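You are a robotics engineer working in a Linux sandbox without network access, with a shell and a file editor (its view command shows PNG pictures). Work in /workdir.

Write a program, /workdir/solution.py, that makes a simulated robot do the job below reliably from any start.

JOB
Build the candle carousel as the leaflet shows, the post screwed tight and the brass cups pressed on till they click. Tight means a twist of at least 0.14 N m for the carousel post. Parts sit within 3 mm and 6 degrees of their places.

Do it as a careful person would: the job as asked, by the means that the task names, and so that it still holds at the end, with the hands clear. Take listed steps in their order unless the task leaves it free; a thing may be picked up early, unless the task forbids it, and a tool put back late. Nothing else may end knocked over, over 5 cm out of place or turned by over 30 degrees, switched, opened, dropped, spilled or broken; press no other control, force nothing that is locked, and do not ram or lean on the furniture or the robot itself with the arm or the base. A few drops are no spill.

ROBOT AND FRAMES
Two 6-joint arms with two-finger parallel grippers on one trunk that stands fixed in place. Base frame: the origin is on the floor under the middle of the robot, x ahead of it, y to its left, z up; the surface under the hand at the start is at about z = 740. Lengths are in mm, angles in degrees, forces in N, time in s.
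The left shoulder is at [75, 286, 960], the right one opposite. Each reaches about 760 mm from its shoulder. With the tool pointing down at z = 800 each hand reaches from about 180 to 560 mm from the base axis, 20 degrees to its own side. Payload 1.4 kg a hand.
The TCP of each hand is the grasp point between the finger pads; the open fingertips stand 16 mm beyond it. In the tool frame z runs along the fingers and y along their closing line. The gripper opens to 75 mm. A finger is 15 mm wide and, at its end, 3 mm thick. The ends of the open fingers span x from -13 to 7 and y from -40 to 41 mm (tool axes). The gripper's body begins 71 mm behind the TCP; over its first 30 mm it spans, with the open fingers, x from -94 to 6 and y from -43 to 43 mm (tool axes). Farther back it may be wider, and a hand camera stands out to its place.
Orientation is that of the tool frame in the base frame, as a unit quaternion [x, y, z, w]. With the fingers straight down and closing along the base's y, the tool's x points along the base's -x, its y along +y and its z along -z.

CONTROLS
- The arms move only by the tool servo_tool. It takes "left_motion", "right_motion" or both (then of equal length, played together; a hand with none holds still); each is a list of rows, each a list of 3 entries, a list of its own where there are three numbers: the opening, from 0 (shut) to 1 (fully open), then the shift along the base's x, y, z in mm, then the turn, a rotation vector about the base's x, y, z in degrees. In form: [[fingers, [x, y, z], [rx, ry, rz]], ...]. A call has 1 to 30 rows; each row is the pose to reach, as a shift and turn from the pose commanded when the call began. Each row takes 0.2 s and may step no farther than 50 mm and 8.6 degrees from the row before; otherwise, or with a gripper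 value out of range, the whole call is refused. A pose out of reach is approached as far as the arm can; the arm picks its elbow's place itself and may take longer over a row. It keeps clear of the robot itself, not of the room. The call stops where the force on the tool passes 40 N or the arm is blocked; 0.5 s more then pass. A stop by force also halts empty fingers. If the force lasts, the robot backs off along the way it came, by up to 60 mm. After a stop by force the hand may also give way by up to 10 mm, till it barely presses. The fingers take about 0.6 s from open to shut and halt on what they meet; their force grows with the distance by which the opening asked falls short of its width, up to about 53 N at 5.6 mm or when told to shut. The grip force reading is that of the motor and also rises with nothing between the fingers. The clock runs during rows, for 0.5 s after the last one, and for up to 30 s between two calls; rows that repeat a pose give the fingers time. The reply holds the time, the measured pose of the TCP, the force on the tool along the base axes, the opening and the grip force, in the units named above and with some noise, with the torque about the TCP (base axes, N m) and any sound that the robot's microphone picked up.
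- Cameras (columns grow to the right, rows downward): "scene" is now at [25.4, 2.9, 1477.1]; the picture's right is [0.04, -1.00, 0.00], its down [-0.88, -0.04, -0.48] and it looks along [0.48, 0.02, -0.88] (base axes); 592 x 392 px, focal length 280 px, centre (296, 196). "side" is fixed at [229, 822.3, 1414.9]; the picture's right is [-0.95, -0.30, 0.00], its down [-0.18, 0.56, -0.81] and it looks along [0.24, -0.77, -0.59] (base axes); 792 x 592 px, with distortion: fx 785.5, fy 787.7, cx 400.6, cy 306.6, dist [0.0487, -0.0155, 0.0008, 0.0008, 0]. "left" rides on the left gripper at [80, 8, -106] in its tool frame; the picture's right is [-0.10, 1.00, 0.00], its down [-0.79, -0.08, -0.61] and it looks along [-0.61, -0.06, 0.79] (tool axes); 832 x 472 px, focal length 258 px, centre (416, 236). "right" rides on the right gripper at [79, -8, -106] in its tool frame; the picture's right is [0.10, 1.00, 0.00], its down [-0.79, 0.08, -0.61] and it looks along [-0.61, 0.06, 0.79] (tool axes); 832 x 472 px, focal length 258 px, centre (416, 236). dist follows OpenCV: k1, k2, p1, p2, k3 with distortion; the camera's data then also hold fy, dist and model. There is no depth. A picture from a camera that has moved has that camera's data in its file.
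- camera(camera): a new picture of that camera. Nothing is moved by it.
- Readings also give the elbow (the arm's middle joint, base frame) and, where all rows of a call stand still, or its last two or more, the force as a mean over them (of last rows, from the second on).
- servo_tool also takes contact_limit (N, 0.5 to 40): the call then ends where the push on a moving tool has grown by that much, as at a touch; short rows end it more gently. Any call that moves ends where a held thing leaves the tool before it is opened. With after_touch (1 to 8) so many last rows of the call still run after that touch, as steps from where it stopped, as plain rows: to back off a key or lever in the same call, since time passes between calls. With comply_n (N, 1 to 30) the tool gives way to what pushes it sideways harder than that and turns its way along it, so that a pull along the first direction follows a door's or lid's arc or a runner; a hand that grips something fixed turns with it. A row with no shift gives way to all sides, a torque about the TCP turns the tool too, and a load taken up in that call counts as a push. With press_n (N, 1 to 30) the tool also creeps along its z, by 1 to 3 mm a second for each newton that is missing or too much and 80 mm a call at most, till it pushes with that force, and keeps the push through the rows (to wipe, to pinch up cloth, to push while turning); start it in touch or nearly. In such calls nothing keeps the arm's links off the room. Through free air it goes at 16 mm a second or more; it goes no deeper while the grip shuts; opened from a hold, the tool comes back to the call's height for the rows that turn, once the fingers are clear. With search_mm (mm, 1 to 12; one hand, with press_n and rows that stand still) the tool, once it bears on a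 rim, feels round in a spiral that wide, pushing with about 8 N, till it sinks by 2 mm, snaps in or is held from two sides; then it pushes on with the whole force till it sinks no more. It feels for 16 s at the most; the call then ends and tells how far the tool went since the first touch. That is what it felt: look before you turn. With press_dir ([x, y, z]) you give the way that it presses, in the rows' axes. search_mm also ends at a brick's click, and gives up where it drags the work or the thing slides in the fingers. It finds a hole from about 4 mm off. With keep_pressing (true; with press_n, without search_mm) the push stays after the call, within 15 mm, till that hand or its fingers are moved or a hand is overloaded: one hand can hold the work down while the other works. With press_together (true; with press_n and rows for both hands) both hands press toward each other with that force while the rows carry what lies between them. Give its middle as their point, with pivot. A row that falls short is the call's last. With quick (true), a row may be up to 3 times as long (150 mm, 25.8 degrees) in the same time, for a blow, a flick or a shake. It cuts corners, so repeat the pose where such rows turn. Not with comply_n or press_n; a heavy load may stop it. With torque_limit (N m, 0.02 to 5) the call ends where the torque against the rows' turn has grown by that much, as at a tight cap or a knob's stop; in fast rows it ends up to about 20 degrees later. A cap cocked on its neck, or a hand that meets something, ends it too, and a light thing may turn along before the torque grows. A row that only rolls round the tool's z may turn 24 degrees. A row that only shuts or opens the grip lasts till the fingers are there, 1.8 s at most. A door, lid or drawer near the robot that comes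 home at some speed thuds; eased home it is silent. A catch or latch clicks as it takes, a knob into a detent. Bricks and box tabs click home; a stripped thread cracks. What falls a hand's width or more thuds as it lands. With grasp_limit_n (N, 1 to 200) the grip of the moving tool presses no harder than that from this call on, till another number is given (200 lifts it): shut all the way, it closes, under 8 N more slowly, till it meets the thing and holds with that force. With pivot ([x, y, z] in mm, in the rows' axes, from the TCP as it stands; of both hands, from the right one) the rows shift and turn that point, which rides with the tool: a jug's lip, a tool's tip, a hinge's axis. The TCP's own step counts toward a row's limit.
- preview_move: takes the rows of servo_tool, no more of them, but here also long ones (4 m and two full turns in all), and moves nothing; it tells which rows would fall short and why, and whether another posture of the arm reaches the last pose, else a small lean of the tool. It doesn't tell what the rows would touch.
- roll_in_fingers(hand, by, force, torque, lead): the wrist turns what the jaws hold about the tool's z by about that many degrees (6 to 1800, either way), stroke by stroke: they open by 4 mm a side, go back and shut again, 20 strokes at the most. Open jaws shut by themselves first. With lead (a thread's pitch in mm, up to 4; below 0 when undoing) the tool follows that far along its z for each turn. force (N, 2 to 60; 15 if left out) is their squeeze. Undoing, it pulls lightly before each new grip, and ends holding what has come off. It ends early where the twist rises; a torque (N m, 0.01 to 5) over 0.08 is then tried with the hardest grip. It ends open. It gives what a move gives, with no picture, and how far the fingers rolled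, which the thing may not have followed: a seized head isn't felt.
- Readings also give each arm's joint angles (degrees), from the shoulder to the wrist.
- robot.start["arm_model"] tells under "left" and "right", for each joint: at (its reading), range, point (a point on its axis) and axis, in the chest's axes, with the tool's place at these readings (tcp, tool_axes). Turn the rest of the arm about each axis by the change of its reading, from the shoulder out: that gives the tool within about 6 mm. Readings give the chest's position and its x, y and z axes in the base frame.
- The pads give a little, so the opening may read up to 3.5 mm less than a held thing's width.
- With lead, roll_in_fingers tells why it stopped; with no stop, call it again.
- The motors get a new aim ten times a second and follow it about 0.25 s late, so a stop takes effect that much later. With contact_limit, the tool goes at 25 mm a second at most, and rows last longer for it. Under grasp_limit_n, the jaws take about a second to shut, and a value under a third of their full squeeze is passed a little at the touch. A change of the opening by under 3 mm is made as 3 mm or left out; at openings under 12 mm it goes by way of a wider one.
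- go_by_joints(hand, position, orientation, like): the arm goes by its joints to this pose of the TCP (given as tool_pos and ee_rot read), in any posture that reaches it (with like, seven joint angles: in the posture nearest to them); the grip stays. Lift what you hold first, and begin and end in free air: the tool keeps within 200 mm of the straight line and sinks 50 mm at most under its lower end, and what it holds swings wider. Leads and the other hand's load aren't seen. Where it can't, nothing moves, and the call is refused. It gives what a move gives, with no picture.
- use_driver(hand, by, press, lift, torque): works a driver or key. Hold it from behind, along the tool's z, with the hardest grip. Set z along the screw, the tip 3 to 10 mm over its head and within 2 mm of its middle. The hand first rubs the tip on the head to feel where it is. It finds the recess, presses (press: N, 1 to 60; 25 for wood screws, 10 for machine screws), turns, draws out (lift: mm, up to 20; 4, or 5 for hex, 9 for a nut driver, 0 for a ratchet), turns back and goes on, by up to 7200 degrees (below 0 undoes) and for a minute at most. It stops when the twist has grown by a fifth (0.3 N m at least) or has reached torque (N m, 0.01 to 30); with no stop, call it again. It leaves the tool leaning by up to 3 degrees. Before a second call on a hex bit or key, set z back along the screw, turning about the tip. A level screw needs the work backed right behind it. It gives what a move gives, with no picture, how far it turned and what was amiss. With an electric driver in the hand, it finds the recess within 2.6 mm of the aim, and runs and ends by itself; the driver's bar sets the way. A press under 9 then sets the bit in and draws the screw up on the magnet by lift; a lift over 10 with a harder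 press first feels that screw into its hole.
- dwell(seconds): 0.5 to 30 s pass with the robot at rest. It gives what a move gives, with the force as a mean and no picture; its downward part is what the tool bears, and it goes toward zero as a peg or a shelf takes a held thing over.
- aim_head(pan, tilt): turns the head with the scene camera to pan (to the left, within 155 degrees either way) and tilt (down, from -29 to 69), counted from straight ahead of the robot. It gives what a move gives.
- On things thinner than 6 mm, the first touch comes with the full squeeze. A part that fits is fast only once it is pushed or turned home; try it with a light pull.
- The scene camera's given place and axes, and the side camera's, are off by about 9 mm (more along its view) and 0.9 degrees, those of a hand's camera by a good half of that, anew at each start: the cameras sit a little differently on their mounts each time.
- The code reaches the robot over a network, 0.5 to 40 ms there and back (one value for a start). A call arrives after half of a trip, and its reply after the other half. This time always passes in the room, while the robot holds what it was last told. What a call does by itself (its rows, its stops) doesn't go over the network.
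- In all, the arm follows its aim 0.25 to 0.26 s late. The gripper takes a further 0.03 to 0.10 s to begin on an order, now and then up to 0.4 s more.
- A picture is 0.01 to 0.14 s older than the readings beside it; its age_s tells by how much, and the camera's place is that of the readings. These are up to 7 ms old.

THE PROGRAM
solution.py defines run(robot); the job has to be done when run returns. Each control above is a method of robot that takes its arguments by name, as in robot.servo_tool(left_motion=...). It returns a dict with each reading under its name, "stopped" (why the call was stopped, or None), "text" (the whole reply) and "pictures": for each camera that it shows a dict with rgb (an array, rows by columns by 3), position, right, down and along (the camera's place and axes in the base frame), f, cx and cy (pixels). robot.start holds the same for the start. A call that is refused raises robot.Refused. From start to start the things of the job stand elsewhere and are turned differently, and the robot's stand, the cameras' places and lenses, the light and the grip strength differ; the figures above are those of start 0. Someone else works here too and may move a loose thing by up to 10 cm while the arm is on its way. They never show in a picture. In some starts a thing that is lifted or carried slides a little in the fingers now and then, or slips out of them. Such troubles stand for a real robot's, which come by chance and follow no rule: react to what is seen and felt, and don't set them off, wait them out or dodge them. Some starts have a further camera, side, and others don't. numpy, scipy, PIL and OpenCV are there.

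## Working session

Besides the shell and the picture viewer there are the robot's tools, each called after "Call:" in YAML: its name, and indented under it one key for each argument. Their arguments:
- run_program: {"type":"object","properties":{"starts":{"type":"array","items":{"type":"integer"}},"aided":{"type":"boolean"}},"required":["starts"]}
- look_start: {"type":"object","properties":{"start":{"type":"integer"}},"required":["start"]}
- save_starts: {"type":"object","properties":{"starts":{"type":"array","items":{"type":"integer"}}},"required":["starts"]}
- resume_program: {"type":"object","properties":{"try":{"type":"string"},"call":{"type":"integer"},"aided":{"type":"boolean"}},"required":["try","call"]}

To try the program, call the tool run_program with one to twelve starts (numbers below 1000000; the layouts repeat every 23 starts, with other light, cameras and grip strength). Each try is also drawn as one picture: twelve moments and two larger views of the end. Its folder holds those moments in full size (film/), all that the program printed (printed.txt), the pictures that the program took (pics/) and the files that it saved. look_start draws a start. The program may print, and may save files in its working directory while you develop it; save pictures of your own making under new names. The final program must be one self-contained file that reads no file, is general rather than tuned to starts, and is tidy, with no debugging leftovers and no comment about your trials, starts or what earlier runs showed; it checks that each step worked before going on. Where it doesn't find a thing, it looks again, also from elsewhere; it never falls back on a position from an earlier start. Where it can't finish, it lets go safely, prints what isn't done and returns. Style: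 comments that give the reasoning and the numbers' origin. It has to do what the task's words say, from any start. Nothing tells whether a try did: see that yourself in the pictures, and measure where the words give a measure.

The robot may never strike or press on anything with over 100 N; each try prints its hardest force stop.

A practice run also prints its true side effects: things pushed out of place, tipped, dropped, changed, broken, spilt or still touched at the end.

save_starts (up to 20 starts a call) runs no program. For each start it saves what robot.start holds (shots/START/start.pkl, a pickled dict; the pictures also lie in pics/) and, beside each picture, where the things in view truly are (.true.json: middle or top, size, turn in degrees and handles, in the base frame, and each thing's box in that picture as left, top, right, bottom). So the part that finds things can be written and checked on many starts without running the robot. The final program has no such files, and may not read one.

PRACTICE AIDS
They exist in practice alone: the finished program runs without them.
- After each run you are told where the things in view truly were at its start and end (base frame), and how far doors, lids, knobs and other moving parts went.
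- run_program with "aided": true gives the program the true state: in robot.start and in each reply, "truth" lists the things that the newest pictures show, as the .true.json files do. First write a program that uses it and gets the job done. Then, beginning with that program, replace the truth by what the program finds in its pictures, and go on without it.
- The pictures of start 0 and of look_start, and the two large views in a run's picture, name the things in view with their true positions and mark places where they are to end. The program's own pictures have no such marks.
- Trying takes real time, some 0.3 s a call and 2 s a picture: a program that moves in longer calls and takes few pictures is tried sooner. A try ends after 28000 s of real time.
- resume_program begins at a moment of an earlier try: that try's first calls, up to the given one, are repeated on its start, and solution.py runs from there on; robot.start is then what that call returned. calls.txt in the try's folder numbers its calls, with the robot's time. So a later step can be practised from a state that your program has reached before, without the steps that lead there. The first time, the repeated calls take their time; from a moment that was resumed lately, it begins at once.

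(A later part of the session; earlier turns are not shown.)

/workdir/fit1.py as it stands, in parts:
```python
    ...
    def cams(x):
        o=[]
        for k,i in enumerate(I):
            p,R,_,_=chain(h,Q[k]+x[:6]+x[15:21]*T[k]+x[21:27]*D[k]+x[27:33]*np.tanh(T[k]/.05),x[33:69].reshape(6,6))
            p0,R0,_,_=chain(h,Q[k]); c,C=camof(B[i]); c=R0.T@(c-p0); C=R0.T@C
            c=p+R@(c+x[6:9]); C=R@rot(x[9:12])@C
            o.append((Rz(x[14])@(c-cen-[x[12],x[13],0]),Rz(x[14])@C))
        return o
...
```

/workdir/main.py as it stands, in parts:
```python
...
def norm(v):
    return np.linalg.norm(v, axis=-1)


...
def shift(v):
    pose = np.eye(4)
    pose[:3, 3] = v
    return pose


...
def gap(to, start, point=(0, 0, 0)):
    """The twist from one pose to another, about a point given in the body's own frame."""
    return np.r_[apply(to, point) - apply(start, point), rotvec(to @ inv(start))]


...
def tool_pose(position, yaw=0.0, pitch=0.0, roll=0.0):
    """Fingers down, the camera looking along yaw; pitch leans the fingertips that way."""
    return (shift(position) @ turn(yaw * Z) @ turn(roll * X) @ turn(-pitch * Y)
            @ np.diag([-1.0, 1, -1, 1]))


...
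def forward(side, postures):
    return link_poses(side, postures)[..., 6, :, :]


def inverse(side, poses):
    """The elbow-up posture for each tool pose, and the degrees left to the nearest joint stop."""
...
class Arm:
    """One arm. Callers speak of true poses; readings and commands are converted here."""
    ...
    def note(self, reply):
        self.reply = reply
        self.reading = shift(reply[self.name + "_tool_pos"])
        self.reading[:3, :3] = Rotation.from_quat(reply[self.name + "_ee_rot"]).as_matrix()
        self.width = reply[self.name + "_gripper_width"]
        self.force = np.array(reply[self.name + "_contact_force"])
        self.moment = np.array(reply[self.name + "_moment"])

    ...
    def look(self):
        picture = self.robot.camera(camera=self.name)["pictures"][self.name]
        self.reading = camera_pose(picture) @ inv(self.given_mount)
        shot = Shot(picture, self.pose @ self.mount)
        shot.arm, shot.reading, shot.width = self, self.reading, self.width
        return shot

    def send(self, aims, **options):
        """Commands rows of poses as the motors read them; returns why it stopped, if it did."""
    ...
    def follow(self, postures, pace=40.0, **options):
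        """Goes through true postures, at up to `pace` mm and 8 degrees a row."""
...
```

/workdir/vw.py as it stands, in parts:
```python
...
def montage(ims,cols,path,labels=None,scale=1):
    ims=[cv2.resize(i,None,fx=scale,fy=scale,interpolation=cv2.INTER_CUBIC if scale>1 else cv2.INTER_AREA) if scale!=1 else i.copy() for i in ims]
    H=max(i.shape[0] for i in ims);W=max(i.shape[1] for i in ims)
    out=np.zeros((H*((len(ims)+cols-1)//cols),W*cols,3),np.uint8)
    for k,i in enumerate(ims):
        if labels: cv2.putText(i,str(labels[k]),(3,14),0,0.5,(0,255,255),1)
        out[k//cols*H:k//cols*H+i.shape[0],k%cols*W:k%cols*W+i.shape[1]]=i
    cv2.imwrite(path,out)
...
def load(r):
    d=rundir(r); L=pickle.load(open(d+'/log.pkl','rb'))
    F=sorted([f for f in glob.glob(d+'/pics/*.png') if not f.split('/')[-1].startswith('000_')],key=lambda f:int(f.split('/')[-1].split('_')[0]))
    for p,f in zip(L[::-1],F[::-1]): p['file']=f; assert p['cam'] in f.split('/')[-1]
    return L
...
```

```bash
cd /workdir; export OMP_NUM_THREADS=1; cat > rec.py <<'E'
"development only: records every call"
import pickle,numpy as np
class Rec:
    def __init__(s,robot): s.r=robot; s.start=robot.start; s.Refused=robot.Refused; s.log=[('start',{},s.strip(robot.start))]
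    def strip(s,r):
        r=dict(r)
        if 'pictures' in r: r['pictures']={c:{k:v for k,v in p.items() if k!='rgb'} for c,p in r['pictures'].items()}
        return r
    def __getattr__(s,n):
        def call(**k):
            r=getattr(s.r,n)(**k); s.log.append((n,k,s.strip(r))); return r
        return call
    def save(s): pickle.dump(s.log,open('rec.pkl','wb'))
E
cat > solution.py <<'E'
import sys; sys.path.insert(0,'/workdir')
from main import *
from rec import Rec
import pickle
def base_views(arm,centre,count):
    poses=[]
    for yaw,pitch,roll,side,up in itertools.product(range(-120,121,20),(0,15,30),(-25,0,25),(-.6,0,.6),(.25,.5)):
        pose=tool_pose([0,0,935],yaw,pitch,roll); eye=pose@arm.mount; ray=eye[:3,:3]@[side,-up,1]
        if ray[2]>-.6*norm(ray): continue
        pose[:2,3]=centre[:2]-(eye[:3,3]+ray*(760-eye[2,3])/ray[2])[:2]
        if 270<pose[0,3]<560 and pose[1,3]*arm.side>-150: poses.append(pose)
    Q,room=inverse(arm.side,np.array(poses)); Q=Q[room>8]; W=np.array([1,1,1,1,1,.4])
    ch=[np.abs((Q-Q.mean(0))*W).sum(1).argmax()]
    while len(ch)<count: ch.append(norm((Q[:,None]-Q[ch])*W).min(1).argmax())
    return Q[sorted(ch,key=lambda k:Q[k,5])]
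def run(robot):
  robot=Rec(robot); F=[]
  try:
    c=np.array([t for t in robot.start['truth'] if 'base' in t['name']][0]['centre'])
    arms=[Arm(robot,n) for n in ('left','right')]
    def go(a,q):
        st=a.follow(q); F.append((a.name,'far',a.aim,a.reading,a.force))
        if st: print(st)
    def via(a,q):
        mid=forward(a.side,np.linspace(a.posture,q,9)[1:-1]); mid[:,2,3]=np.maximum(mid[:,2,3],935); Q,room=inverse(a.side,mid); go(a,np.vstack([Q[room>0],q]))
    park=lambda a:inverse(a.side,tool_pose([230,430*a.side,980],25*a.side,5))[0]
    for a in arms: via(a,park(a))
    for a in arms:
        s=a.side
        for p,yaw,pitch in [((260,380,965),0,-8),((260,170,965),0,-8),((290,20,945),-70,0),((470,100,940),-25,10),((500,330,940),0,10),((430,400,940),-80,0),((380,100,940),55,0)]:
            via(a,inverse(s,tool_pose(np.multiply(p,[1,s,1]),yaw*s,pitch))[0]); a.look()
        for q in base_views(a,c,5)[::-1]: via(a,q); a.look()
        if s<0:
            via(a,inverse(s,tool_pose([450,-100,930],20,20))[0])
            for d in (X,Y,Z):
                for k in (1,1,1,2,2,-1,-1,-1,-2,-2,-2,4,-4): a.send([shift(d*k)@a.aim]); F.append((a.name,'step',a.aim,a.reading,a.force))
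            a.send([a.aim]*10); F.append((a.name,'wait',a.aim,a.reading,a.force))
        via(a,park(a))
  finally: robot.save(); pickle.dump(F,open('F.pkl','wb'))
E
```

```text
(no output)
```

Call:
run_program:
  starts: [0,3,4,8,12,19]
  aided: true

```text
start 0: the program ran to its end; ended at 98 s after 93 calls; force stops 0; side effects: none; picture: runs/006_start0/film.png
truly, at the start (base frame, mm): carousel base middle [450.0, -5.0, 757.0], turned -90.0 degrees; red taper candle middle [557.0, -210.0, 785.0], turned -109.0 degrees; wax fir tree middle [638.0, -260.0, 768.0], turned -90.0 degrees; red taper candle middle [543.0, -253.0, 785.0], turned -109.0 degrees; wax fir tree middle [297.0, -108.0, 768.0], turned -113.0 degrees; red taper candle middle [528.0, -295.0, 785.0], turned -109.0 degrees; wax fir tree middle [343.0, -280.0, 768.0], turned -18.0 degrees; red taper candle middle [513.0, -338.0, 785.0], turned -109.0 degrees; wax fir tree middle [286.0, -190.0, 768.0], turned 25.0 degrees; rotor hub middle [422.0, 332.0, 755.0], turned -119.0 degrees; rotor vane middle [468.0, 157.0, 746.0], turned -61.0 degrees; rotor vane middle [612.0, 233.0, 750.0], turned 79.0 degrees; rotor vane middle [264.0, 71.0, 750.0], turned 62.0 degrees; rotor vane middle [290.0, 250.0, 750.0], turned 170.0 degrees; rotor vane middle [623.0, 94.0, 750.0], turned -125.0 degrees; rotor vane middle [577.0, 379.0, 750.0], turned 65.0 degrees
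truly, at the end (base frame, mm): carousel base middle [450.0, -5.0, 757.0], turned -90.0 degrees; red taper candle middle [557.0, -210.0, 785.0], turned -109.0 degrees; wax fir tree middle [638.0, -260.0, 768.0], turned -90.0 degrees; red taper candle middle [543.0, -253.0, 785.0], turned -109.0 degrees; wax fir tree middle [297.0, -108.0, 768.0], turned -113.0 degrees; red taper candle middle [528.0, -295.0, 785.0], turned -109.0 degrees; wax fir tree middle [343.0, -280.0, 768.0], turned -18.0 degrees; red taper candle middle [513.0, -338.0, 785.0], turned -109.0 degrees; wax fir tree middle [286.0, -190.0, 768.0], turned 25.0 degrees; rotor hub middle [422.0, 332.0, 755.0], turned -119.0 degrees; rotor vane middle [468.0, 157.0, 746.0], turned -61.0 degrees; rotor vane middle [612.0, 233.0, 750.0], turned 79.0 degrees; rotor vane middle [264.0, 71.0, 750.0], turned 62.0 degrees; rotor vane middle [290.0, 250.0, 750.0], turned 170.0 degrees; rotor vane middle [623.0, 94.0, 750.0], turned -125.0 degrees; rotor vane middle [577.0, 379.0, 750.0], turned 65.0 degrees

start 3: the program ran to its end; ended at 96 s after 93 calls; force stops 0; side effects: none; picture: runs/006_start3/film.png
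truly, at the start (base frame, mm): carousel base middle [384.0, -41.0, 757.0], turned -90.0 degrees; red taper candle middle [467.0, -265.0, 785.0], turned -88.0 degrees; wax fir tree middle [224.0, -106.0, 768.0], turned -147.0 degrees; red taper candle middle [469.0, -310.0, 785.0], turned -88.0 degrees; wax fir tree middle [536.0, -315.0, 768.0], turned -125.0 degrees; red taper candle middle [471.0, -355.0, 785.0], turned -88.0 degrees; wax fir tree middle [328.0, -180.0, 768.0], turned 99.0 degrees; red taper candle middle [472.0, -400.0, 785.0], turned -88.0 degrees; wax fir tree middle [368.0, -295.0, 768.0], turned 103.0 degrees; rotor hub middle [298.0, 212.0, 755.0], turned -80.0 degrees; rotor vane middle [424.0, 291.0, 750.0], turned -41.0 degrees; rotor vane middle [203.0, -41.0, 750.0], turned 158.0 degrees; rotor vane middle [546.0, 97.0, 750.0], turned 80.0 degrees; rotor vane middle [384.0, 128.0, 764.0], turned -90.0 degrees; rotor vane middle [440.0, 128.0, 764.0], turned -90.0 degrees; rotor vane middle [562.0, 265.0, 750.0], turned -157.0 degrees
truly, at the end (base frame, mm): carousel base middle [384.0, -41.0, 757.0], turned -90.0 degrees; red taper candle middle [467.0, -265.0, 785.0], turned -88.0 degrees; wax fir tree middle [224.0, -106.0, 768.0], turned -147.0 degrees; red taper candle middle [469.0, -310.0, 785.0], turned -88.0 degrees; wax fir tree middle [536.0, -315.0, 768.0], turned -125.0 degrees; red taper candle middle [471.0, -355.0, 785.0], turned -88.0 degrees; wax fir tree middle [328.0, -180.0, 768.0], turned 99.0 degrees; red taper candle middle [472.0, -400.0, 785.0], turned -88.0 degrees; wax fir tree middle [368.0, -295.0, 768.0], turned 103.0 degrees; rotor hub middle [298.0, 212.0, 755.0], turned -80.0 degrees; rotor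 vane middle [424.0, 291.0, 750.0], turned -41.0 degrees; rotor vane middle [203.0, -41.0, 750.0], turned 158.0 degrees; rotor vane middle [546.0, 97.0, 750.0], turned 80.0 degrees; rotor vane middle [384.0, 128.0, 764.0], turned -90.0 degrees; rotor vane middle [440.0, 128.0, 764.0], turned -90.0 degrees; rotor vane middle [562.0, 265.0, 750.0], turned -157.0 degrees

start 4: the program ran to its end; ended at 98 s after 93 calls; force stops 0; side effects: none; picture: runs/006_start4/film.png
truly, at the start (base frame, mm): carousel base middle [477.0, 55.0, 757.0], turned -89.0 degrees; red taper candle middle [569.0, -169.0, 785.0], turned -99.0 degrees; wax fir tree middle [632.0, -119.0, 768.0], turned -90.0 degrees; red taper candle middle [562.0, -214.0, 785.0], turned -99.0 degrees; wax fir tree middle [352.0, 234.0, 768.0], turned -172.0 degrees; red taper candle middle [554.0, -258.0, 785.0], turned -99.0 degrees; wax fir tree middle [402.0, -311.0, 768.0], turned 13.0 degrees; red taper candle middle [547.0, -302.0, 785.0], turned -99.0 degrees; wax fir tree middle [367.0, -258.0, 768.0], turned -16.0 degrees; rotor hub middle [290.0, -105.0, 755.0], turned -168.0 degrees; rotor vane middle [571.0, 435.0, 750.0], turned 104.0 degrees; rotor vane middle [465.0, 379.0, 750.0], turned -3.0 degrees; rotor vane middle [329.0, 347.0, 750.0], turned 132.0 degrees; rotor vane middle [301.0, 15.0, 750.0], turned -85.0 degrees; rotor vane middle [490.0, 228.0, 764.0], turned -90.0 degrees; rotor vane middle [582.0, 222.0, 750.0], turned -20.0 degrees
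truly, at the end (base frame, mm): carousel base middle [477.0, 55.0, 757.0], turned -89.0 degrees; red taper candle middle [569.0, -169.0, 785.0], turned -99.0 degrees; wax fir tree middle [632.0, -119.0, 768.0], turned -90.0 degrees; red taper candle middle [562.0, -214.0, 785.0], turned -99.0 degrees; wax fir tree middle [352.0, 234.0, 768.0], turned -172.0 degrees; red taper candle middle [554.0, -258.0, 785.0], turned -99.0 degrees; wax fir tree middle [402.0, -311.0, 768.0], turned 13.0 degrees; red taper candle middle [547.0, -302.0, 785.0], turned -99.0 degrees; wax fir tree middle [367.0, -258.0, 768.0], turned -16.0 degrees; rotor hub middle [290.0, -105.0, 755.0], turned -168.0 degrees; rotor vane middle [571.0, 435.0, 750.0], turned 104.0 degrees; rotor vane middle [465.0, 379.0, 750.0], turned -3.0 degrees; rotor vane middle [329.0, 347.0, 750.0], turned 132.0 degrees; rotor vane middle [301.0, 15.0, 750.0], turned -85.0 degrees; rotor vane middle [490.0, 228.0, 764.0], turned -90.0 degrees; rotor vane middle [582.0, 222.0, 750.0], turned -20.0 degrees

start 8: the program ran to its end; ended at 98 s after 93 calls; force stops 0; side effects: none; picture: runs/006_start8/film.png
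truly, at the start (base frame, mm): carousel base middle [452.0, -99.0, 757.0], turned -90.0 degrees; red taper candle middle [539.0, -302.0, 785.0], turned -94.0 degrees; wax fir tree middle [600.0, -439.0, 768.0], turned 17.0 degrees; red taper candle middle [536.0, -347.0, 785.0], turned -94.0 degrees; wax fir tree middle [262.0, -216.0, 768.0], turned 49.0 degrees; red taper candle middle [533.0, -392.0, 785.0], turned -94.0 degrees; wax fir tree middle [283.0, -287.0, 768.0], turned 80.0 degrees; red taper candle middle [530.0, -437.0, 785.0], turned -94.0 degrees; wax fir tree middle [319.0, -190.0, 768.0], turned 99.0 degrees; rotor hub middle [393.0, 56.0, 755.0], turned 83.0 degrees; rotor vane middle [269.0, 66.0, 750.0], turned 162.0 degrees; rotor vane middle [486.0, 210.0, 764.0], turned 86.0 degrees; rotor vane middle [640.0, 138.0, 750.0], turned -112.0 degrees; rotor vane middle [323.0, 199.0, 750.0], turned 172.0 degrees; rotor vane middle [478.0, 93.0, 764.0], turned -94.0 degrees; rotor vane middle [534.0, 89.0, 764.0], turned -94.0 degrees
truly, at the end (base frame, mm): carousel base middle [452.0, -99.0, 757.0], turned -90.0 degrees; red taper candle middle [539.0, -302.0, 785.0], turned -94.0 degrees; wax fir tree middle [600.0, -439.0, 768.0], turned 17.0 degrees; red taper candle middle [536.0, -347.0, 785.0], turned -94.0 degrees; wax fir tree middle [262.0, -216.0, 768.0], turned 49.0 degrees; red taper candle middle [533.0, -392.0, 785.0], turned -94.0 degrees; wax fir tree middle [283.0, -287.0, 768.0], turned 80.0 degrees; red taper candle middle [530.0, -437.0, 785.0], turned -94.0 degrees; wax fir tree middle [319.0, -190.0, 768.0], turned 99.0 degrees; rotor hub middle [393.0, 56.0, 755.0], turned 83.0 degrees; rotor vane middle [269.0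, 66.0, 750.0], turned 162.0 degrees; rotor vane middle [486.0, 210.0, 764.0], turned 86.0 degrees; rotor vane middle [640.0, 138.0, 750.0], turned -112.0 degrees; rotor vane middle [323.0, 199.0, 750.0], turned 172.0 degrees; rotor vane middle [478.0, 93.0, 764.0], turned -94.0 degrees; rotor vane middle [534.0, 89.0, 764.0], turned -94.0 degrees

start 12: the program ran to its end; ended at 96 s after 93 calls; force stops 0; side effects: none; picture: runs/006_start12/film.png
truly, at the start (base frame, mm): carousel base middle [451.0, 151.0, 757.0], turned -90.0 degrees; red taper candle middle [520.0, -44.0, 785.0], turned -91.0 degrees; wax fir tree middle [355.0, -105.0, 768.0], turned -17.0 degrees; red taper candle middle [518.0, -89.0, 785.0], turned -91.0 degrees; wax fir tree middle [299.0, -191.0, 768.0], turned 126.0 degrees; red taper candle middle [517.0, -134.0, 785.0], turned -91.0 degrees; wax fir tree middle [448.0, -92.0, 768.0], turned -100.0 degrees; red taper candle middle [516.0, -179.0, 785.0], turned -91.0 degrees; wax fir tree middle [456.0, -160.0, 768.0], turned -89.0 degrees; rotor hub middle [611.0, 260.0, 755.0], turned -23.0 degrees; rotor vane middle [448.0, 432.0, 764.0], turned 93.0 degrees; rotor vane middle [319.0, 280.0, 750.0], turned -179.0 degrees; rotor vane middle [633.0, 460.0, 750.0], turned 100.0 degrees; rotor vane middle [328.0, 476.0, 750.0], turned 160.0 degrees; rotor vane middle [510.0, 317.0, 764.0], turned -87.0 degrees; rotor vane middle [527.0, 456.0, 750.0], turned 169.0 degrees
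truly, at the end (base frame, mm): carousel base middle [451.0, 151.0, 757.0], turned -90.0 degrees; red taper candle middle [520.0, -44.0, 785.0], turned -91.0 degrees; wax fir tree middle [355.0, -105.0, 768.0], turned -17.0 degrees; red taper candle middle [518.0, -89.0, 785.0], turned -91.0 degrees; wax fir tree middle [299.0, -191.0, 768.0], turned 126.0 degrees; red taper candle middle [517.0, -134.0, 785.0], turned -91.0 degrees; wax fir tree middle [448.0, -92.0, 768.0], turned -100.0 degrees; red taper candle middle [516.0, -179.0, 785.0], turned -91.0 degrees; wax fir tree middle [456.0, -160.0, 768.0], turned -89.0 degrees; rotor hub middle [611.0, 260.0, 755.0], turned -23.0 degrees; rotor vane middle [448.0, 432.0, 764.0], turned 93.0 degrees; rotor vane middle [319.0, 280.0, 750.0], turned -179.0 degrees; rotor vane middle [633.0, 460.0, 750.0], turned 100.0 degrees; rotor vane middle [328.0, 476.0, 750.0], turned 160.0 degrees; rotor vane middle [510.0, 317.0, 764.0], turned -87.0 degrees; rotor vane middle [527.0, 456.0, 750.0], turned 169.0 degrees

start 19: the program ran to its end; ended at 102 s after 93 calls; force stops 0; side effects: none; picture: runs/006_start19/film.png
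truly, at the start (base frame, mm): carousel base middle [280.0, 38.0, 757.0], turned 91.0 degrees; red taper candle middle [466.0, -218.0, 785.0], turned -93.0 degrees; wax fir tree middle [280.0, -293.0, 768.0], turned 1.0 degrees; red taper candle middle [463.0, -263.0, 785.0], turned -93.0 degrees; wax fir tree middle [519.0, -59.0, 768.0], turned 10.0 degrees; red taper candle middle [460.0, -308.0, 785.0], turned -93.0 degrees; wax fir tree middle [532.0, -206.0, 768.0], turned 99.0 degrees; red taper candle middle [458.0, -353.0, 785.0], turned -93.0 degrees; wax fir tree middle [530.0, -268.0, 768.0], turned -80.0 degrees; rotor hub middle [438.0, -54.0, 755.0], turned -178.0 degrees; rotor vane middle [516.0, 65.0, 750.0], turned -31.0 degrees; rotor vane middle [440.0, 335.0, 750.0], turned 31.0 degrees; rotor vane middle [692.0, 258.0, 750.0], turned 17.0 degrees; rotor vane middle [245.0, 267.0, 750.0], turned 115.0 degrees; rotor vane middle [421.0, 174.0, 764.0], turned -92.0 degrees; rotor vane middle [510.0, 158.0, 750.0], turned 0.0 degrees
truly, at the end (base frame, mm): carousel base middle [280.0, 38.0, 757.0], turned 91.0 degrees; red taper candle middle [466.0, -218.0, 785.0], turned -93.0 degrees; wax fir tree middle [280.0, -293.0, 768.0], turned 1.0 degrees; red taper candle middle [463.0, -263.0, 785.0], turned -93.0 degrees; wax fir tree middle [519.0, -59.0, 768.0], turned 10.0 degrees; red taper candle middle [460.0, -308.0, 785.0], turned -93.0 degrees; wax fir tree middle [532.0, -206.0, 768.0], turned 99.0 degrees; red taper candle middle [458.0, -353.0, 785.0], turned -93.0 degrees; wax fir tree middle [530.0, -268.0, 768.0], turned -80.0 degrees; rotor hub middle [438.0, -54.0, 755.0], turned -178.0 degrees; rotor vane middle [516.0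, 65.0, 750.0], turned -31.0 degrees; rotor vane middle [440.0, 335.0, 750.0], turned 31.0 degrees; rotor vane middle [692.0, 258.0, 750.0], turned 17.0 degrees; rotor vane middle [245.0, 267.0, 750.0], turned 115.0 degrees; rotor vane middle [421.0, 174.0, 764.0], turned -92.0 degrees; rotor vane middle [510.0, 158.0, 750.0], turned 0.0 degrees
```

```bash
ls /workdir/runs
```

```text
003_start0
004_start0
005_start0
006_start0
006_start12
006_start19
006_start3
006_start4
006_start8
```

```bash
cd /workdir; export OMP_NUM_THREADS=1; cat > t.py <<'E'
from main import *
import pickle
np.set_printoptions(precision=2,suppress=True,linewidth=190)
for k in (0,3,4,8,12,19):
    F=pickle.load(open(f'runs/006_start{k}/F.pkl','rb'))
    for h,s in (('left',1),('right',-1)):
        G=[f for f in F if f[0]==h]; A=inverse(s,np.array([f[2] for f in G]))[0]; M=inverse(s,np.array([f[3] for f in G]))[0]; E=M-A; D=np.sign(np.diff(M,axis=0,prepend=M[:1]))
        far=np.array([f[1]=='far' for f in G]); far[0]=False
        c=np.array([np.linalg.lstsq(np.c_[np.ones(far.sum()),D[far,j]],E[far,j],rcond=None)[0] for j in range(6)])
        print(k,h,'bias',c[:,0],'lag',c[:,1],'res',(E-c[:,0]-c[:,1]*D)[far].std(0))
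        if k==3 and s<0:
            for i,f in enumerate(G): print(f[1],'aim',f[2][:3,3]-G[13][2][:3,3],'err',gap(f[3],f[2]),'dq',M[i]-M[i-1],'E',E[i],'F',f[4])
E
python t.py | cut -c1-230
```

```text
0 left bias [ 0.08 -0.19  0.3  -0.23  0.04  0.11] lag [ 0.03 -0.39 -0.44 -0.25 -0.09 -0.1 ] res [0.16 0.36 0.54 0.45 0.16 0.2 ]
0 right bias [ 0.04 -0.16  0.37 -0.23  0.05  0.03] lag [-0.19 -0.37 -0.39  0.2  -0.14 -0.28] res [0.22 0.46 0.97 0.59 0.16 0.24]
3 left bias [-0.02 -0.02  0.15 -0.08 -0.02  0.01] lag [-0.06 -0.3  -0.32  0.01 -0.14 -0.11] res [0.11 0.17 0.35 0.3  0.16 0.15]
3 right bias [-0.04 -0.07  0.13 -0.07 -0.07 -0.16] lag [-0.09 -0.2  -0.09  0.06 -0.08 -0.19] res [0.11 0.22 0.36 0.25 0.19 0.13]
far aim [-221.08 -331.75   47.71] err [ 1.01 -1.68  0.33 -0.22  0.05 -0.33] dq [-0.12  0.11 -0.42  0.42  0.04  0.1 ] E [-0.08  0.32 -0.35 -0.06  0.23  0.24] F [ 2.  -0.9  1.2]
far aim [-191.46 -281.29   32.7 ] err [-1.11  0.66 -0.26  0.12  0.08  0.11] dq [19.34 11.06 -4.54  6.38  2.95 -5.99] E [ 0.04 -0.18  0.27  0.01 -0.08 -0.08] F [-0.4  0.2  0. ]
far aim [-191.5   -70.64   32.85] err [-0.76 -1.2   0.39 -0.03 -0.27  0.45] dq [42.66  3.55 -4.19 -0.16 -5.57 41.98] E [ 0.03 -0.42  0.31 -0.09  0.2  -0.41] F [-1.6 -0.8 -1.4]
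far aim [-161.38   79.81   13.89] err [-0.58 -1.55  0.45  0.23  0.21 -0.11] dq [ 26.46  22.24 -26.99  -2.5    3.04 -42.77] E [-0.21 -0.44  0.55 -0.15 -0.31 -0.1 ] F [-2.1 -0.3  0.4]
far aim [19.26 -0.39 10.03] err [-0.83  0.35  1.02 -0.12  0.21  0.42] dq [-26.39  16.24 -26.62   0.49   0.43  18.06] E [ 0.1   0.22 -0.63  0.64 -0.04 -0.32] F [4.  1.3 1.6]
far aim [  49.49 -231.13    9.84] err [-0.45  0.2  -1.8  -0.19  0.25  0.09] dq [-29.75  -5.2    9.62  -4.39  -0.57  -4.39] E [ 0.1   0.12  0.21 -0.09  0.21 -0.03] F [ 7.2 -0.3  2.4]
far aim [ -20.82 -301.33    9.06] err [ 0.95  1.19 -1.12 -0.    0.12  0.02] dq [ -4.65 -15.54  25.21   0.35   0.51 -84.59] E [ 0.21  0.31 -0.18 -0.01  0.02  0.18] F [4.4 0.  1.7]
far aim [-70.97  -0.4    9.01] err [-0.7  -1.34 -0.26  0.3   0.04  0.23] dq [ 33.46  -0.55   0.64  -0.29  -0.38 168.25] E [-0.26 -0.32  0.56 -0.34 -0.29 -0.49] F [-4.3 -1.7 -1.1]
far aim [-99.68 222.37   6.13] err [ 0.01 -0.81  0.82  0.06  0.19  0.28] dq [ 36.68  11.2  -11.97 -17.58  34.59  22.84] E [-0.15 -0.31  0.27 -0.17 -0.32 -0.42] F [-1.  -4.4 -1. ]
far aim [-178.78   16.3     4.41] err [0.81 1.27 0.43 0.1  0.13 0.15] dq [-13.26 -54.14  64.75 -26.09 -15.04 -33.33] E [-0.11  0.33 -0.33 -0.04 -0.29 -0.13] F [0.2 3.7 0.5]
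far aim [-101.44  115.6     5.  ] err [-1.63 -1.53 -0.16  0.17  0.11 -0.11] dq [-10.47  40.53 -44.53  14.51 -37.4  -44.11] E [-0.1  -0.53  0.84 -0.36 -0.18  0.1 ] F [-4.  -2.1 -1. ]
far aim [ 58.96 -20.05   5.42] err [-0.82  0.12  2.82  0.12 -0.14  0.05] dq [-16.24  27.09 -49.09  33.12   8.87 -62.54] E [ 0.03 -0.38  0.05  0.16 -0.06 -0.01] F [-6.7 -3.2 -1.6]
far aim [-92.38 -63.     3.97] err [ 0.42  0.27 -0.33 -0.22  0.05 -0.09] dq [ -8.04 -52.24  79.16 -29.74 -26.27 -70.84] E [ 0.17  0.13 -0.12 -0.05  0.26  0.24] F [1.7 0.2 1.6]
far aim [0. 0. 0.] err [ 0.43 -1.13  0.64  0.24 -0.01 -0.04] dq [ 13.36  31.51 -42.29   5.66  37.85 114.92] E [-0.24 -0.16  0.11 -0.08 -0.26 -0.12] F [-0.2 -0.5  0.8]
step aim [1. 0. 0.] err [ 0.33 -0.83  0.74  0.31  0.12  0.1 ] dq [-0.07  0.3  -0.48  0.26 -0.19 -0.15] E [-0.26 -0.07 -0.05  0.08 -0.43 -0.21] F [-1.3 -0.4 -0.3]
step aim [2. 0. 0.] err [ 0.23 -0.63  0.44  0.31  0.12  0.1 ] dq [-0.03  0.22 -0.26  0.04 -0.01 -0.03] E [-0.23 -0.07  0.01  0.02 -0.42 -0.19] F [-1.4  0.  -1.1]
step aim [3. 0. 0.] err [ 0.03 -0.43  0.64  0.35  0.01 -0.02] dq [-0.01  0.08 -0.14 -0.05  0.05  0.09] E [-0.18 -0.2   0.18 -0.13 -0.35 -0.04] F [-1.2  0.4 -1.1]
step aim [5. 0. 0.] err [-0.07 -0.23  0.84  0.35  0.01 -0.02] dq [-0.09  0.42 -0.68  0.26 -0.03 -0.09] E [-0.15 -0.2   0.14 -0.09 -0.34 -0.01] F [-1.5 -0.4 -0.8]
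step aim [7. 0. 0.] err [-0.37  0.27  0.44  0.22  0.1  -0.04] dq [-0.01  0.57 -0.79  0.36  0.07 -0.02] E [-0.04 -0.06 -0.    0.06 -0.22  0.08] F [-1.4 -1.1  0. ]
step aim [6. 0. 0.] err [ 0.43  0.57  0.54  0.24 -0.01 -0.04] dq [ 0.06 -0.12  0.18 -0.16  0.05  0.05] E [-0.04  0.03 -0.15  0.01 -0.19  0.07] F [-1.5 -0.4 -0.6]
step aim [5. 0. 0.] err [ 0.53  0.27  0.04  0.1   0.08 -0.06] dq [ 0.05 -0.08  0.21  0.01  0.09  0.04] E [-0.05  0.17 -0.27  0.13 -0.12  0.05] F [-0.3  0.  -0.3]
step aim [4. 0. 0.] err [ 1.43  0.17  0.14  0.1   0.08 -0.06] dq [-0.01 -0.03  0.03  0.   -0.   -0.01] E [-0.12  0.35 -0.56  0.24 -0.14 -0.01] F [2.9 0.5 0.8]
step aim [2. 0. 0.] err [-0.27 -0.83 -1.76  0.01  0.52  0.07] dq [ 0.06 -0.44  1.02 -0.14 -0.13 -0.03] E [-0.18  0.33 -0.18  0.3  -0.32 -0.15] F [2.9 1.1 1.1]
step aim [0. 0. 0.] err [ 0.63 -1.33 -1.46  0.01  0.52  0.07] dq [ 0.01 -0.29  0.37 -0.08  0.    0.01] E [-0.3   0.46 -0.44  0.43 -0.36 -0.26] F [4.2 1.7 1.4]
step aim [-2.  0.  0.] err [-0.27 -0.83 -1.96  0.01  0.52  0.07] dq [ 0.24 -0.55  0.93 -0.38  0.08  0.23] E [-0.19  0.34 -0.13  0.25 -0.32 -0.15] F [ 4.3  2.7 -0.2]
step aim [2. 0. 0.] err [-1.07 -0.23  0.64  0.22  0.1  -0.04] dq [-0.12  0.23 -0.86  0.16  0.   -0.01] E [-0.06 -0.27  0.26  0.   -0.23  0.06] F [-1.6 -0.1  0.5]
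step aim [-2.  0.  0.] err [ 0.63 -0.53 -2.16  0.03  0.41  0.07] dq [ 0.11 -0.11  0.74 -0.27  0.03  0.  ] E [-0.19  0.45 -0.25  0.14 -0.29 -0.17] F [1.3 1.1 0.4]
step aim [-2.  1.  0.] err [ 0.23 -0.43 -1.96  0.03  0.41  0.07] dq [ 0.16  0.03 -0.1   0.07  0.05  0.15] E [-0.16  0.38 -0.18  0.15 -0.28 -0.13] F [1.1 1.  1. ]
step aim [-2.  2.  0.] err [ 0.03 -1.03 -2.06  0.03  0.41  0.07] dq [ 0.06  0.    0.02 -0.02  0.02  0.06] E [-0.22  0.27  0.    0.07 -0.3  -0.19] F [1.2 0.1 0.1]
step aim [-2.  3.  0.] err [-0.37 -1.03 -1.96  0.03  0.41  0.07] dq [ 0.15  0.03 -0.06  0.04  0.05  0.14] E [-0.19  0.18  0.11  0.05 -0.29 -0.17] F [ 0.2 -1.  -0.9]
step aim [-2.  5.  0.] err [-0.57 -0.23 -0.46  0.18  0.21  0.08] dq [ 0.33  0.   -0.3   0.07  0.08  0.31] E [-0.1  -0.04  0.15 -0.01 -0.3  -0.08] F [-1.2 -1.1  0. ]
step aim [-2.  7.  0.] err [ 0.63 -0.73  0.54  0.2   0.1   0.08] dq [ 0.12  0.3  -0.66  0.26  0.08  0.1 ] E [-0.22  0.03 -0.17  0.12 -0.31 -0.2 ] F [-0.9 -1.2 -1.1]
step aim [-2.  6.  0.] err [0.63 0.17 0.64 0.33 0.   0.09] dq [-0.04 -0.15  0.23 -0.22 -0.09 -0.03] E [-0.14 -0.01 -0.11 -0.04 -0.35 -0.12] F [-0.8 -0.5  0.6]
step aim [-2.  5.  0.] err [0.83 0.77 0.64 0.33 0.   0.09] dq [-0.06 -0.    0.01 -0.   -0.02 -0.06] E [-0.08  0.1  -0.27  0.02 -0.33 -0.06] F [-0.5 -0.2  0.1]
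step aim [-2.  4.  0.] err [ 1.03  0.87  0.74  0.24 -0.01 -0.04] dq [-0.08 -0.03  0.02  0.04  0.1   0.02] E [-0.04  0.18 -0.42  0.12 -0.19  0.07] F [1.3 0.7 1.1]
step aim [-2.  2.  0.] err [ 0.03  1.17 -1.26  0.07  0.3  -0.05] dq [-0.14 -0.02  0.42 -0.05 -0.04 -0.12] E [ 0.06  0.39 -0.34  0.2  -0.15  0.17] F [ 0.5  0.2 -0.1]
step aim [-2.  0.  0.] err [-0.57  1.57 -2.26  0.05  0.41 -0.04] dq [-0.17 -0.18  0.48 -0.2  -0.09 -0.15] E [ 0.13  0.43 -0.2   0.12 -0.16  0.25] F [1.5 1.1 0. ]
step aim [-2. -2.  0.] err [-0.37  1.47 -2.66 -0.07  0.53 -0.19] dq [-0.24 -0.03  0.11  0.07  0.01 -0.1 ] E [ 0.13  0.63 -0.42  0.31 -0.06  0.37] F [1.1 0.3 0.1]
step aim [-2.  2.  0.] err [-1.07 -1.03 -2.36 -0.09  0.52 -0.08] dq [ 0.23  0.02 -0.1   0.09  0.06  0.1 ] E [-0.12  0.2   0.15  0.16 -0.17  0.02] F [ 0.6  0.8 -0.4]
step aim [-2. -2.  0.] err [-0.67  1.27 -2.26 -0.06  0.39 -0.06] dq [-0.21 -0.23  0.34 -0.25 -0.04 -0.23] E [ 0.15  0.41 -0.17  0.14 -0.04  0.24] F [1.8 1.5 0.7]
step aim [-2. -2.  1.] err [-0.67  0.97 -3.26 -0.09  0.52 -0.08] dq [-0.05  0.09 -0.16  0.19 -0.05 -0.02] E [ 0.1   0.52 -0.12  0.12 -0.09  0.22] F [ 0.5  0.3 -0.3]
step aim [-2. -2.  2.] err [-0.87  0.57 -4.16 -0.2   0.5  -0.1 ] dq [ 0.01 -0.05  0.05  0.03  0.11 -0.01] E [ 0.1   0.49  0.13 -0.07  0.02  0.21] F [-0.3  0.3 -0.4]
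step aim [-2. -2.  3.] err [-1.27  0.27 -4.66 -0.2   0.5  -0.1 ] dq [-0.01 -0.13  0.07  0.05 -0.   -0.01] E [ 0.09  0.38  0.41 -0.24  0.02  0.2 ] F [-0.2  0.1 -1.8]
step aim [-2. -2.  5.] err [-0.67  0.67 -3.06 -0.2   0.5  -0.1 ] dq [ 0.01  0.11 -0.98  0.87  0.    0.01] E [ 0.1   0.51 -0.16  0.2   0.02  0.21] F [-0.6 -1.  -1.7]
step aim [-2. -2.  7.] err [-1.07  0.27 -4.46 -0.22  0.62 -0.1 ] dq [-0.04 -0.03 -0.11  0.25 -0.05 -0.03] E [ 0.07  0.51  0.15  0.   -0.03  0.18] F [-0.9  0.7 -1.1]
step aim [-2. -2.  6.] err [-0.97  0.37 -3.36 -0.18  0.39 -0.1 ] dq [ 0.03 -0.18  0.28 -0.32  0.08  0.02] E [ 0.1   0.31  0.22 -0.1   0.05  0.2 ] F [1.7 0.7 0. ]
step aim [-2. -2.  5.] err [-0.77  0.37 -2.66 -0.08  0.5  -0.06] dq [-0.07  0.1  -0.09  0.04 -0.17 -0.06] E [ 0.03  0.4  -0.07  0.17 -0.11  0.14] F [0.9 0.9 0.8]
step aim [-2. -2.  4.] err [-0.37  0.77 -1.46 -0.06  0.39 -0.06] dq [ 0.04  0.02 -0.06 -0.07  0.05  0.03] E [ 0.07  0.4  -0.34  0.32 -0.07  0.17] F [0.1 0.1 0.3]
step aim [-2. -2.  2.] err [-0.97  0.27 -2.06 -0.08  0.5  -0.06] dq [-0.04 -0.03  0.62 -0.48 -0.05 -0.03] E [ 0.03  0.34 -0.12  0.28 -0.11  0.14] F [0.6 1.6 0.4]
step aim [-2. -2.  0.] err [-0.67  0.77 -0.86 -0.05  0.28 -0.07] dq [ 0.07 -0.08  0.34 -0.47  0.09  0.05] E [ 0.1   0.23 -0.19  0.24 -0.02  0.19] F [1.2 0.4 0.6]
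step aim [-2. -2. -2.] err [-0.97  0.67 -1.36 -0.06  0.39 -0.06] dq [-0.01  0.08  0.43 -0.4  -0.04  0.  ] E [ 0.09  0.27 -0.16  0.28 -0.06  0.19] F [-3.9 -1.3 -0.5]
step aim [-2. -2.  2.] err [-0.87  0.27 -2.86 -0.18  0.37 -0.09] dq [-0.01 -0.04 -0.52  0.59  0.1  -0.03] E [ 0.08  0.3   0.13 -0.01  0.04  0.16] F [-3.1 -1.1 -2.1]
step aim [-2. -2. -2.] err [-0.17  0.67 -0.46 -0.03  0.17 -0.07] dq [-0.01 -0.02  0.44 -0.67 -0.05 -0.01] E [ 0.07  0.21 -0.23  0.2  -0.    0.15] F [0.8 0.5 1.2]
wait aim [-2. -2. -2.] err [-0.17  0.57 -0.56 -0.03  0.17 -0.07] dq [-0.01 -0.01  0.04 -0.03 -0.   -0.01] E [ 0.06  0.2  -0.2   0.17 -0.01  0.14] F [0.8 1.6 0.2]
far aim [-221.08 -331.75   47.71] err [ 1.31 -1.28 -1.17 -0.25 -0.06 -0.11] dq [-63.23 -35.62  30.22  20.33  -3.26 -17.74] E [ 0.04  0.21  0.07 -0.49  0.18  0.13] F [ 1.6 -0.9  1.7]
4 left bias [ 0.   -0.15  0.32 -0.18  0.08  0.11] lag [-0.04 -0.37 -0.33  0.03 -0.13 -0.15] res [0.1  0.26 0.49 0.48 0.15 0.19]
4 right bias [-0.03 -0.13  0.33 -0.21  0.03 -0.1 ] lag [-0.06 -0.4  -0.4   0.15 -0.16 -0.14] res [0.08 0.27 0.53 0.33 0.12 0.12]
8 left bias [-0.03 -0.11  0.2  -0.17 -0.08 -0.  ] lag [-0.17 -0.36 -0.31 -0.06 -0.18 -0.09] res [0.19 0.39 0.53 0.28 0.13 0.07]
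8 right bias [-0.07 -0.1   0.22 -0.13 -0.02 -0.06] lag [-0.14 -0.32 -0.33 -0.09 -0.09 -0.25] res [0.12 0.29 0.42 0.25 0.24 0.21]
12 left bias [-0.04 -0.08  0.32 -0.12 -0.08  0.01] lag [-0.04 -0.3  -0.39  0.02 -0.12 -0.07] res [0.14 0.23 0.35 0.36 0.12 0.19]
12 right bias [ 0.04 -0.13  0.25 -0.17  0.08  0.08] lag [-0.05 -0.21 -0.06 -0.08 -0.06 -0.04] res [0.14 0.26 0.47 0.34 0.19 0.17]
19 left bias [-0.03 -0.01  0.17 -0.21  0.01 -0.  ] lag [-0.08 -0.23 -0.04  0.02 -0.22 -0.2 ] res [0.12 0.22 0.37 0.23 0.16 0.11]
19 right bias [-0.   -0.13  0.23 -0.16 -0.03  0.04] lag [-0.05 -0.29 -0.32 -0.15 -0.13 -0.11] res [0.17 0.23 0.43 0.38 0.14 0.14]
```

```bash
cd /workdir; export OMP_NUM_THREADS=1; cat > rp.py <<'E'
"development only: loads recorded runs"
import pickle,glob,cv2,numpy as np,os
np.set_printoptions(precision=2,suppress=True,linewidth=190)
def rundir(r,k): return f'/workdir/runs/{int(r):03d}_start{k}'
class Fake:
    def __init__(s,d):
        s.d=d; s.log=pickle.load(open(d+'/rec.pkl','rb')); s.files=sorted(glob.glob(d+'/pics/*.png'),key=lambda f:int(os.path.basename(f).split('_')[0])); s.start=s.log[0][2]
        for c,p in s.start['pictures'].items():
            f=[f for f in s.files if f.endswith('_'+c+'.png')]
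            if f: p['rgb']=cv2.imread(f[0])[...,::-1]
        s.cams=[i for i,l in enumerate(s.log) if l[0]=='camera']; s.file=dict(zip(s.cams[::-1],s.files[::-1]))
    def camera(s,camera):
        r=s.log[s.at][2]; p=dict(r['pictures'][camera]); p['rgb']=np.ascontiguousarray(cv2.imread(s.file[s.at])[...,::-1]); return dict(r,pictures={camera:p})
    def shot(s,arms,i):
        s.at=i; a=[a for a in arms if a.name==s.log[i][1]['camera']][0]
        a.note([l[2] for l in s.log[:i] if 'clock' in l[2] and a.name+'_tool_pos' in l[2]][-1]); sh=a.look(); sh.index=i; return sh
E
cat > t.py <<'E'
from main import *
import rp,vw
r=rp.Fake(rp.rundir(6,12)); arms=[Arm(r,n) for n in ('left','right')]
S=[r.shot(arms,i) for i in r.cams]
vw.montage([s.raw[::-1,::-1,::-1] for s in S],4,'v/a.png',scale=.56,labels=range(24))
E
python t.py
```

```text
(no output)
```

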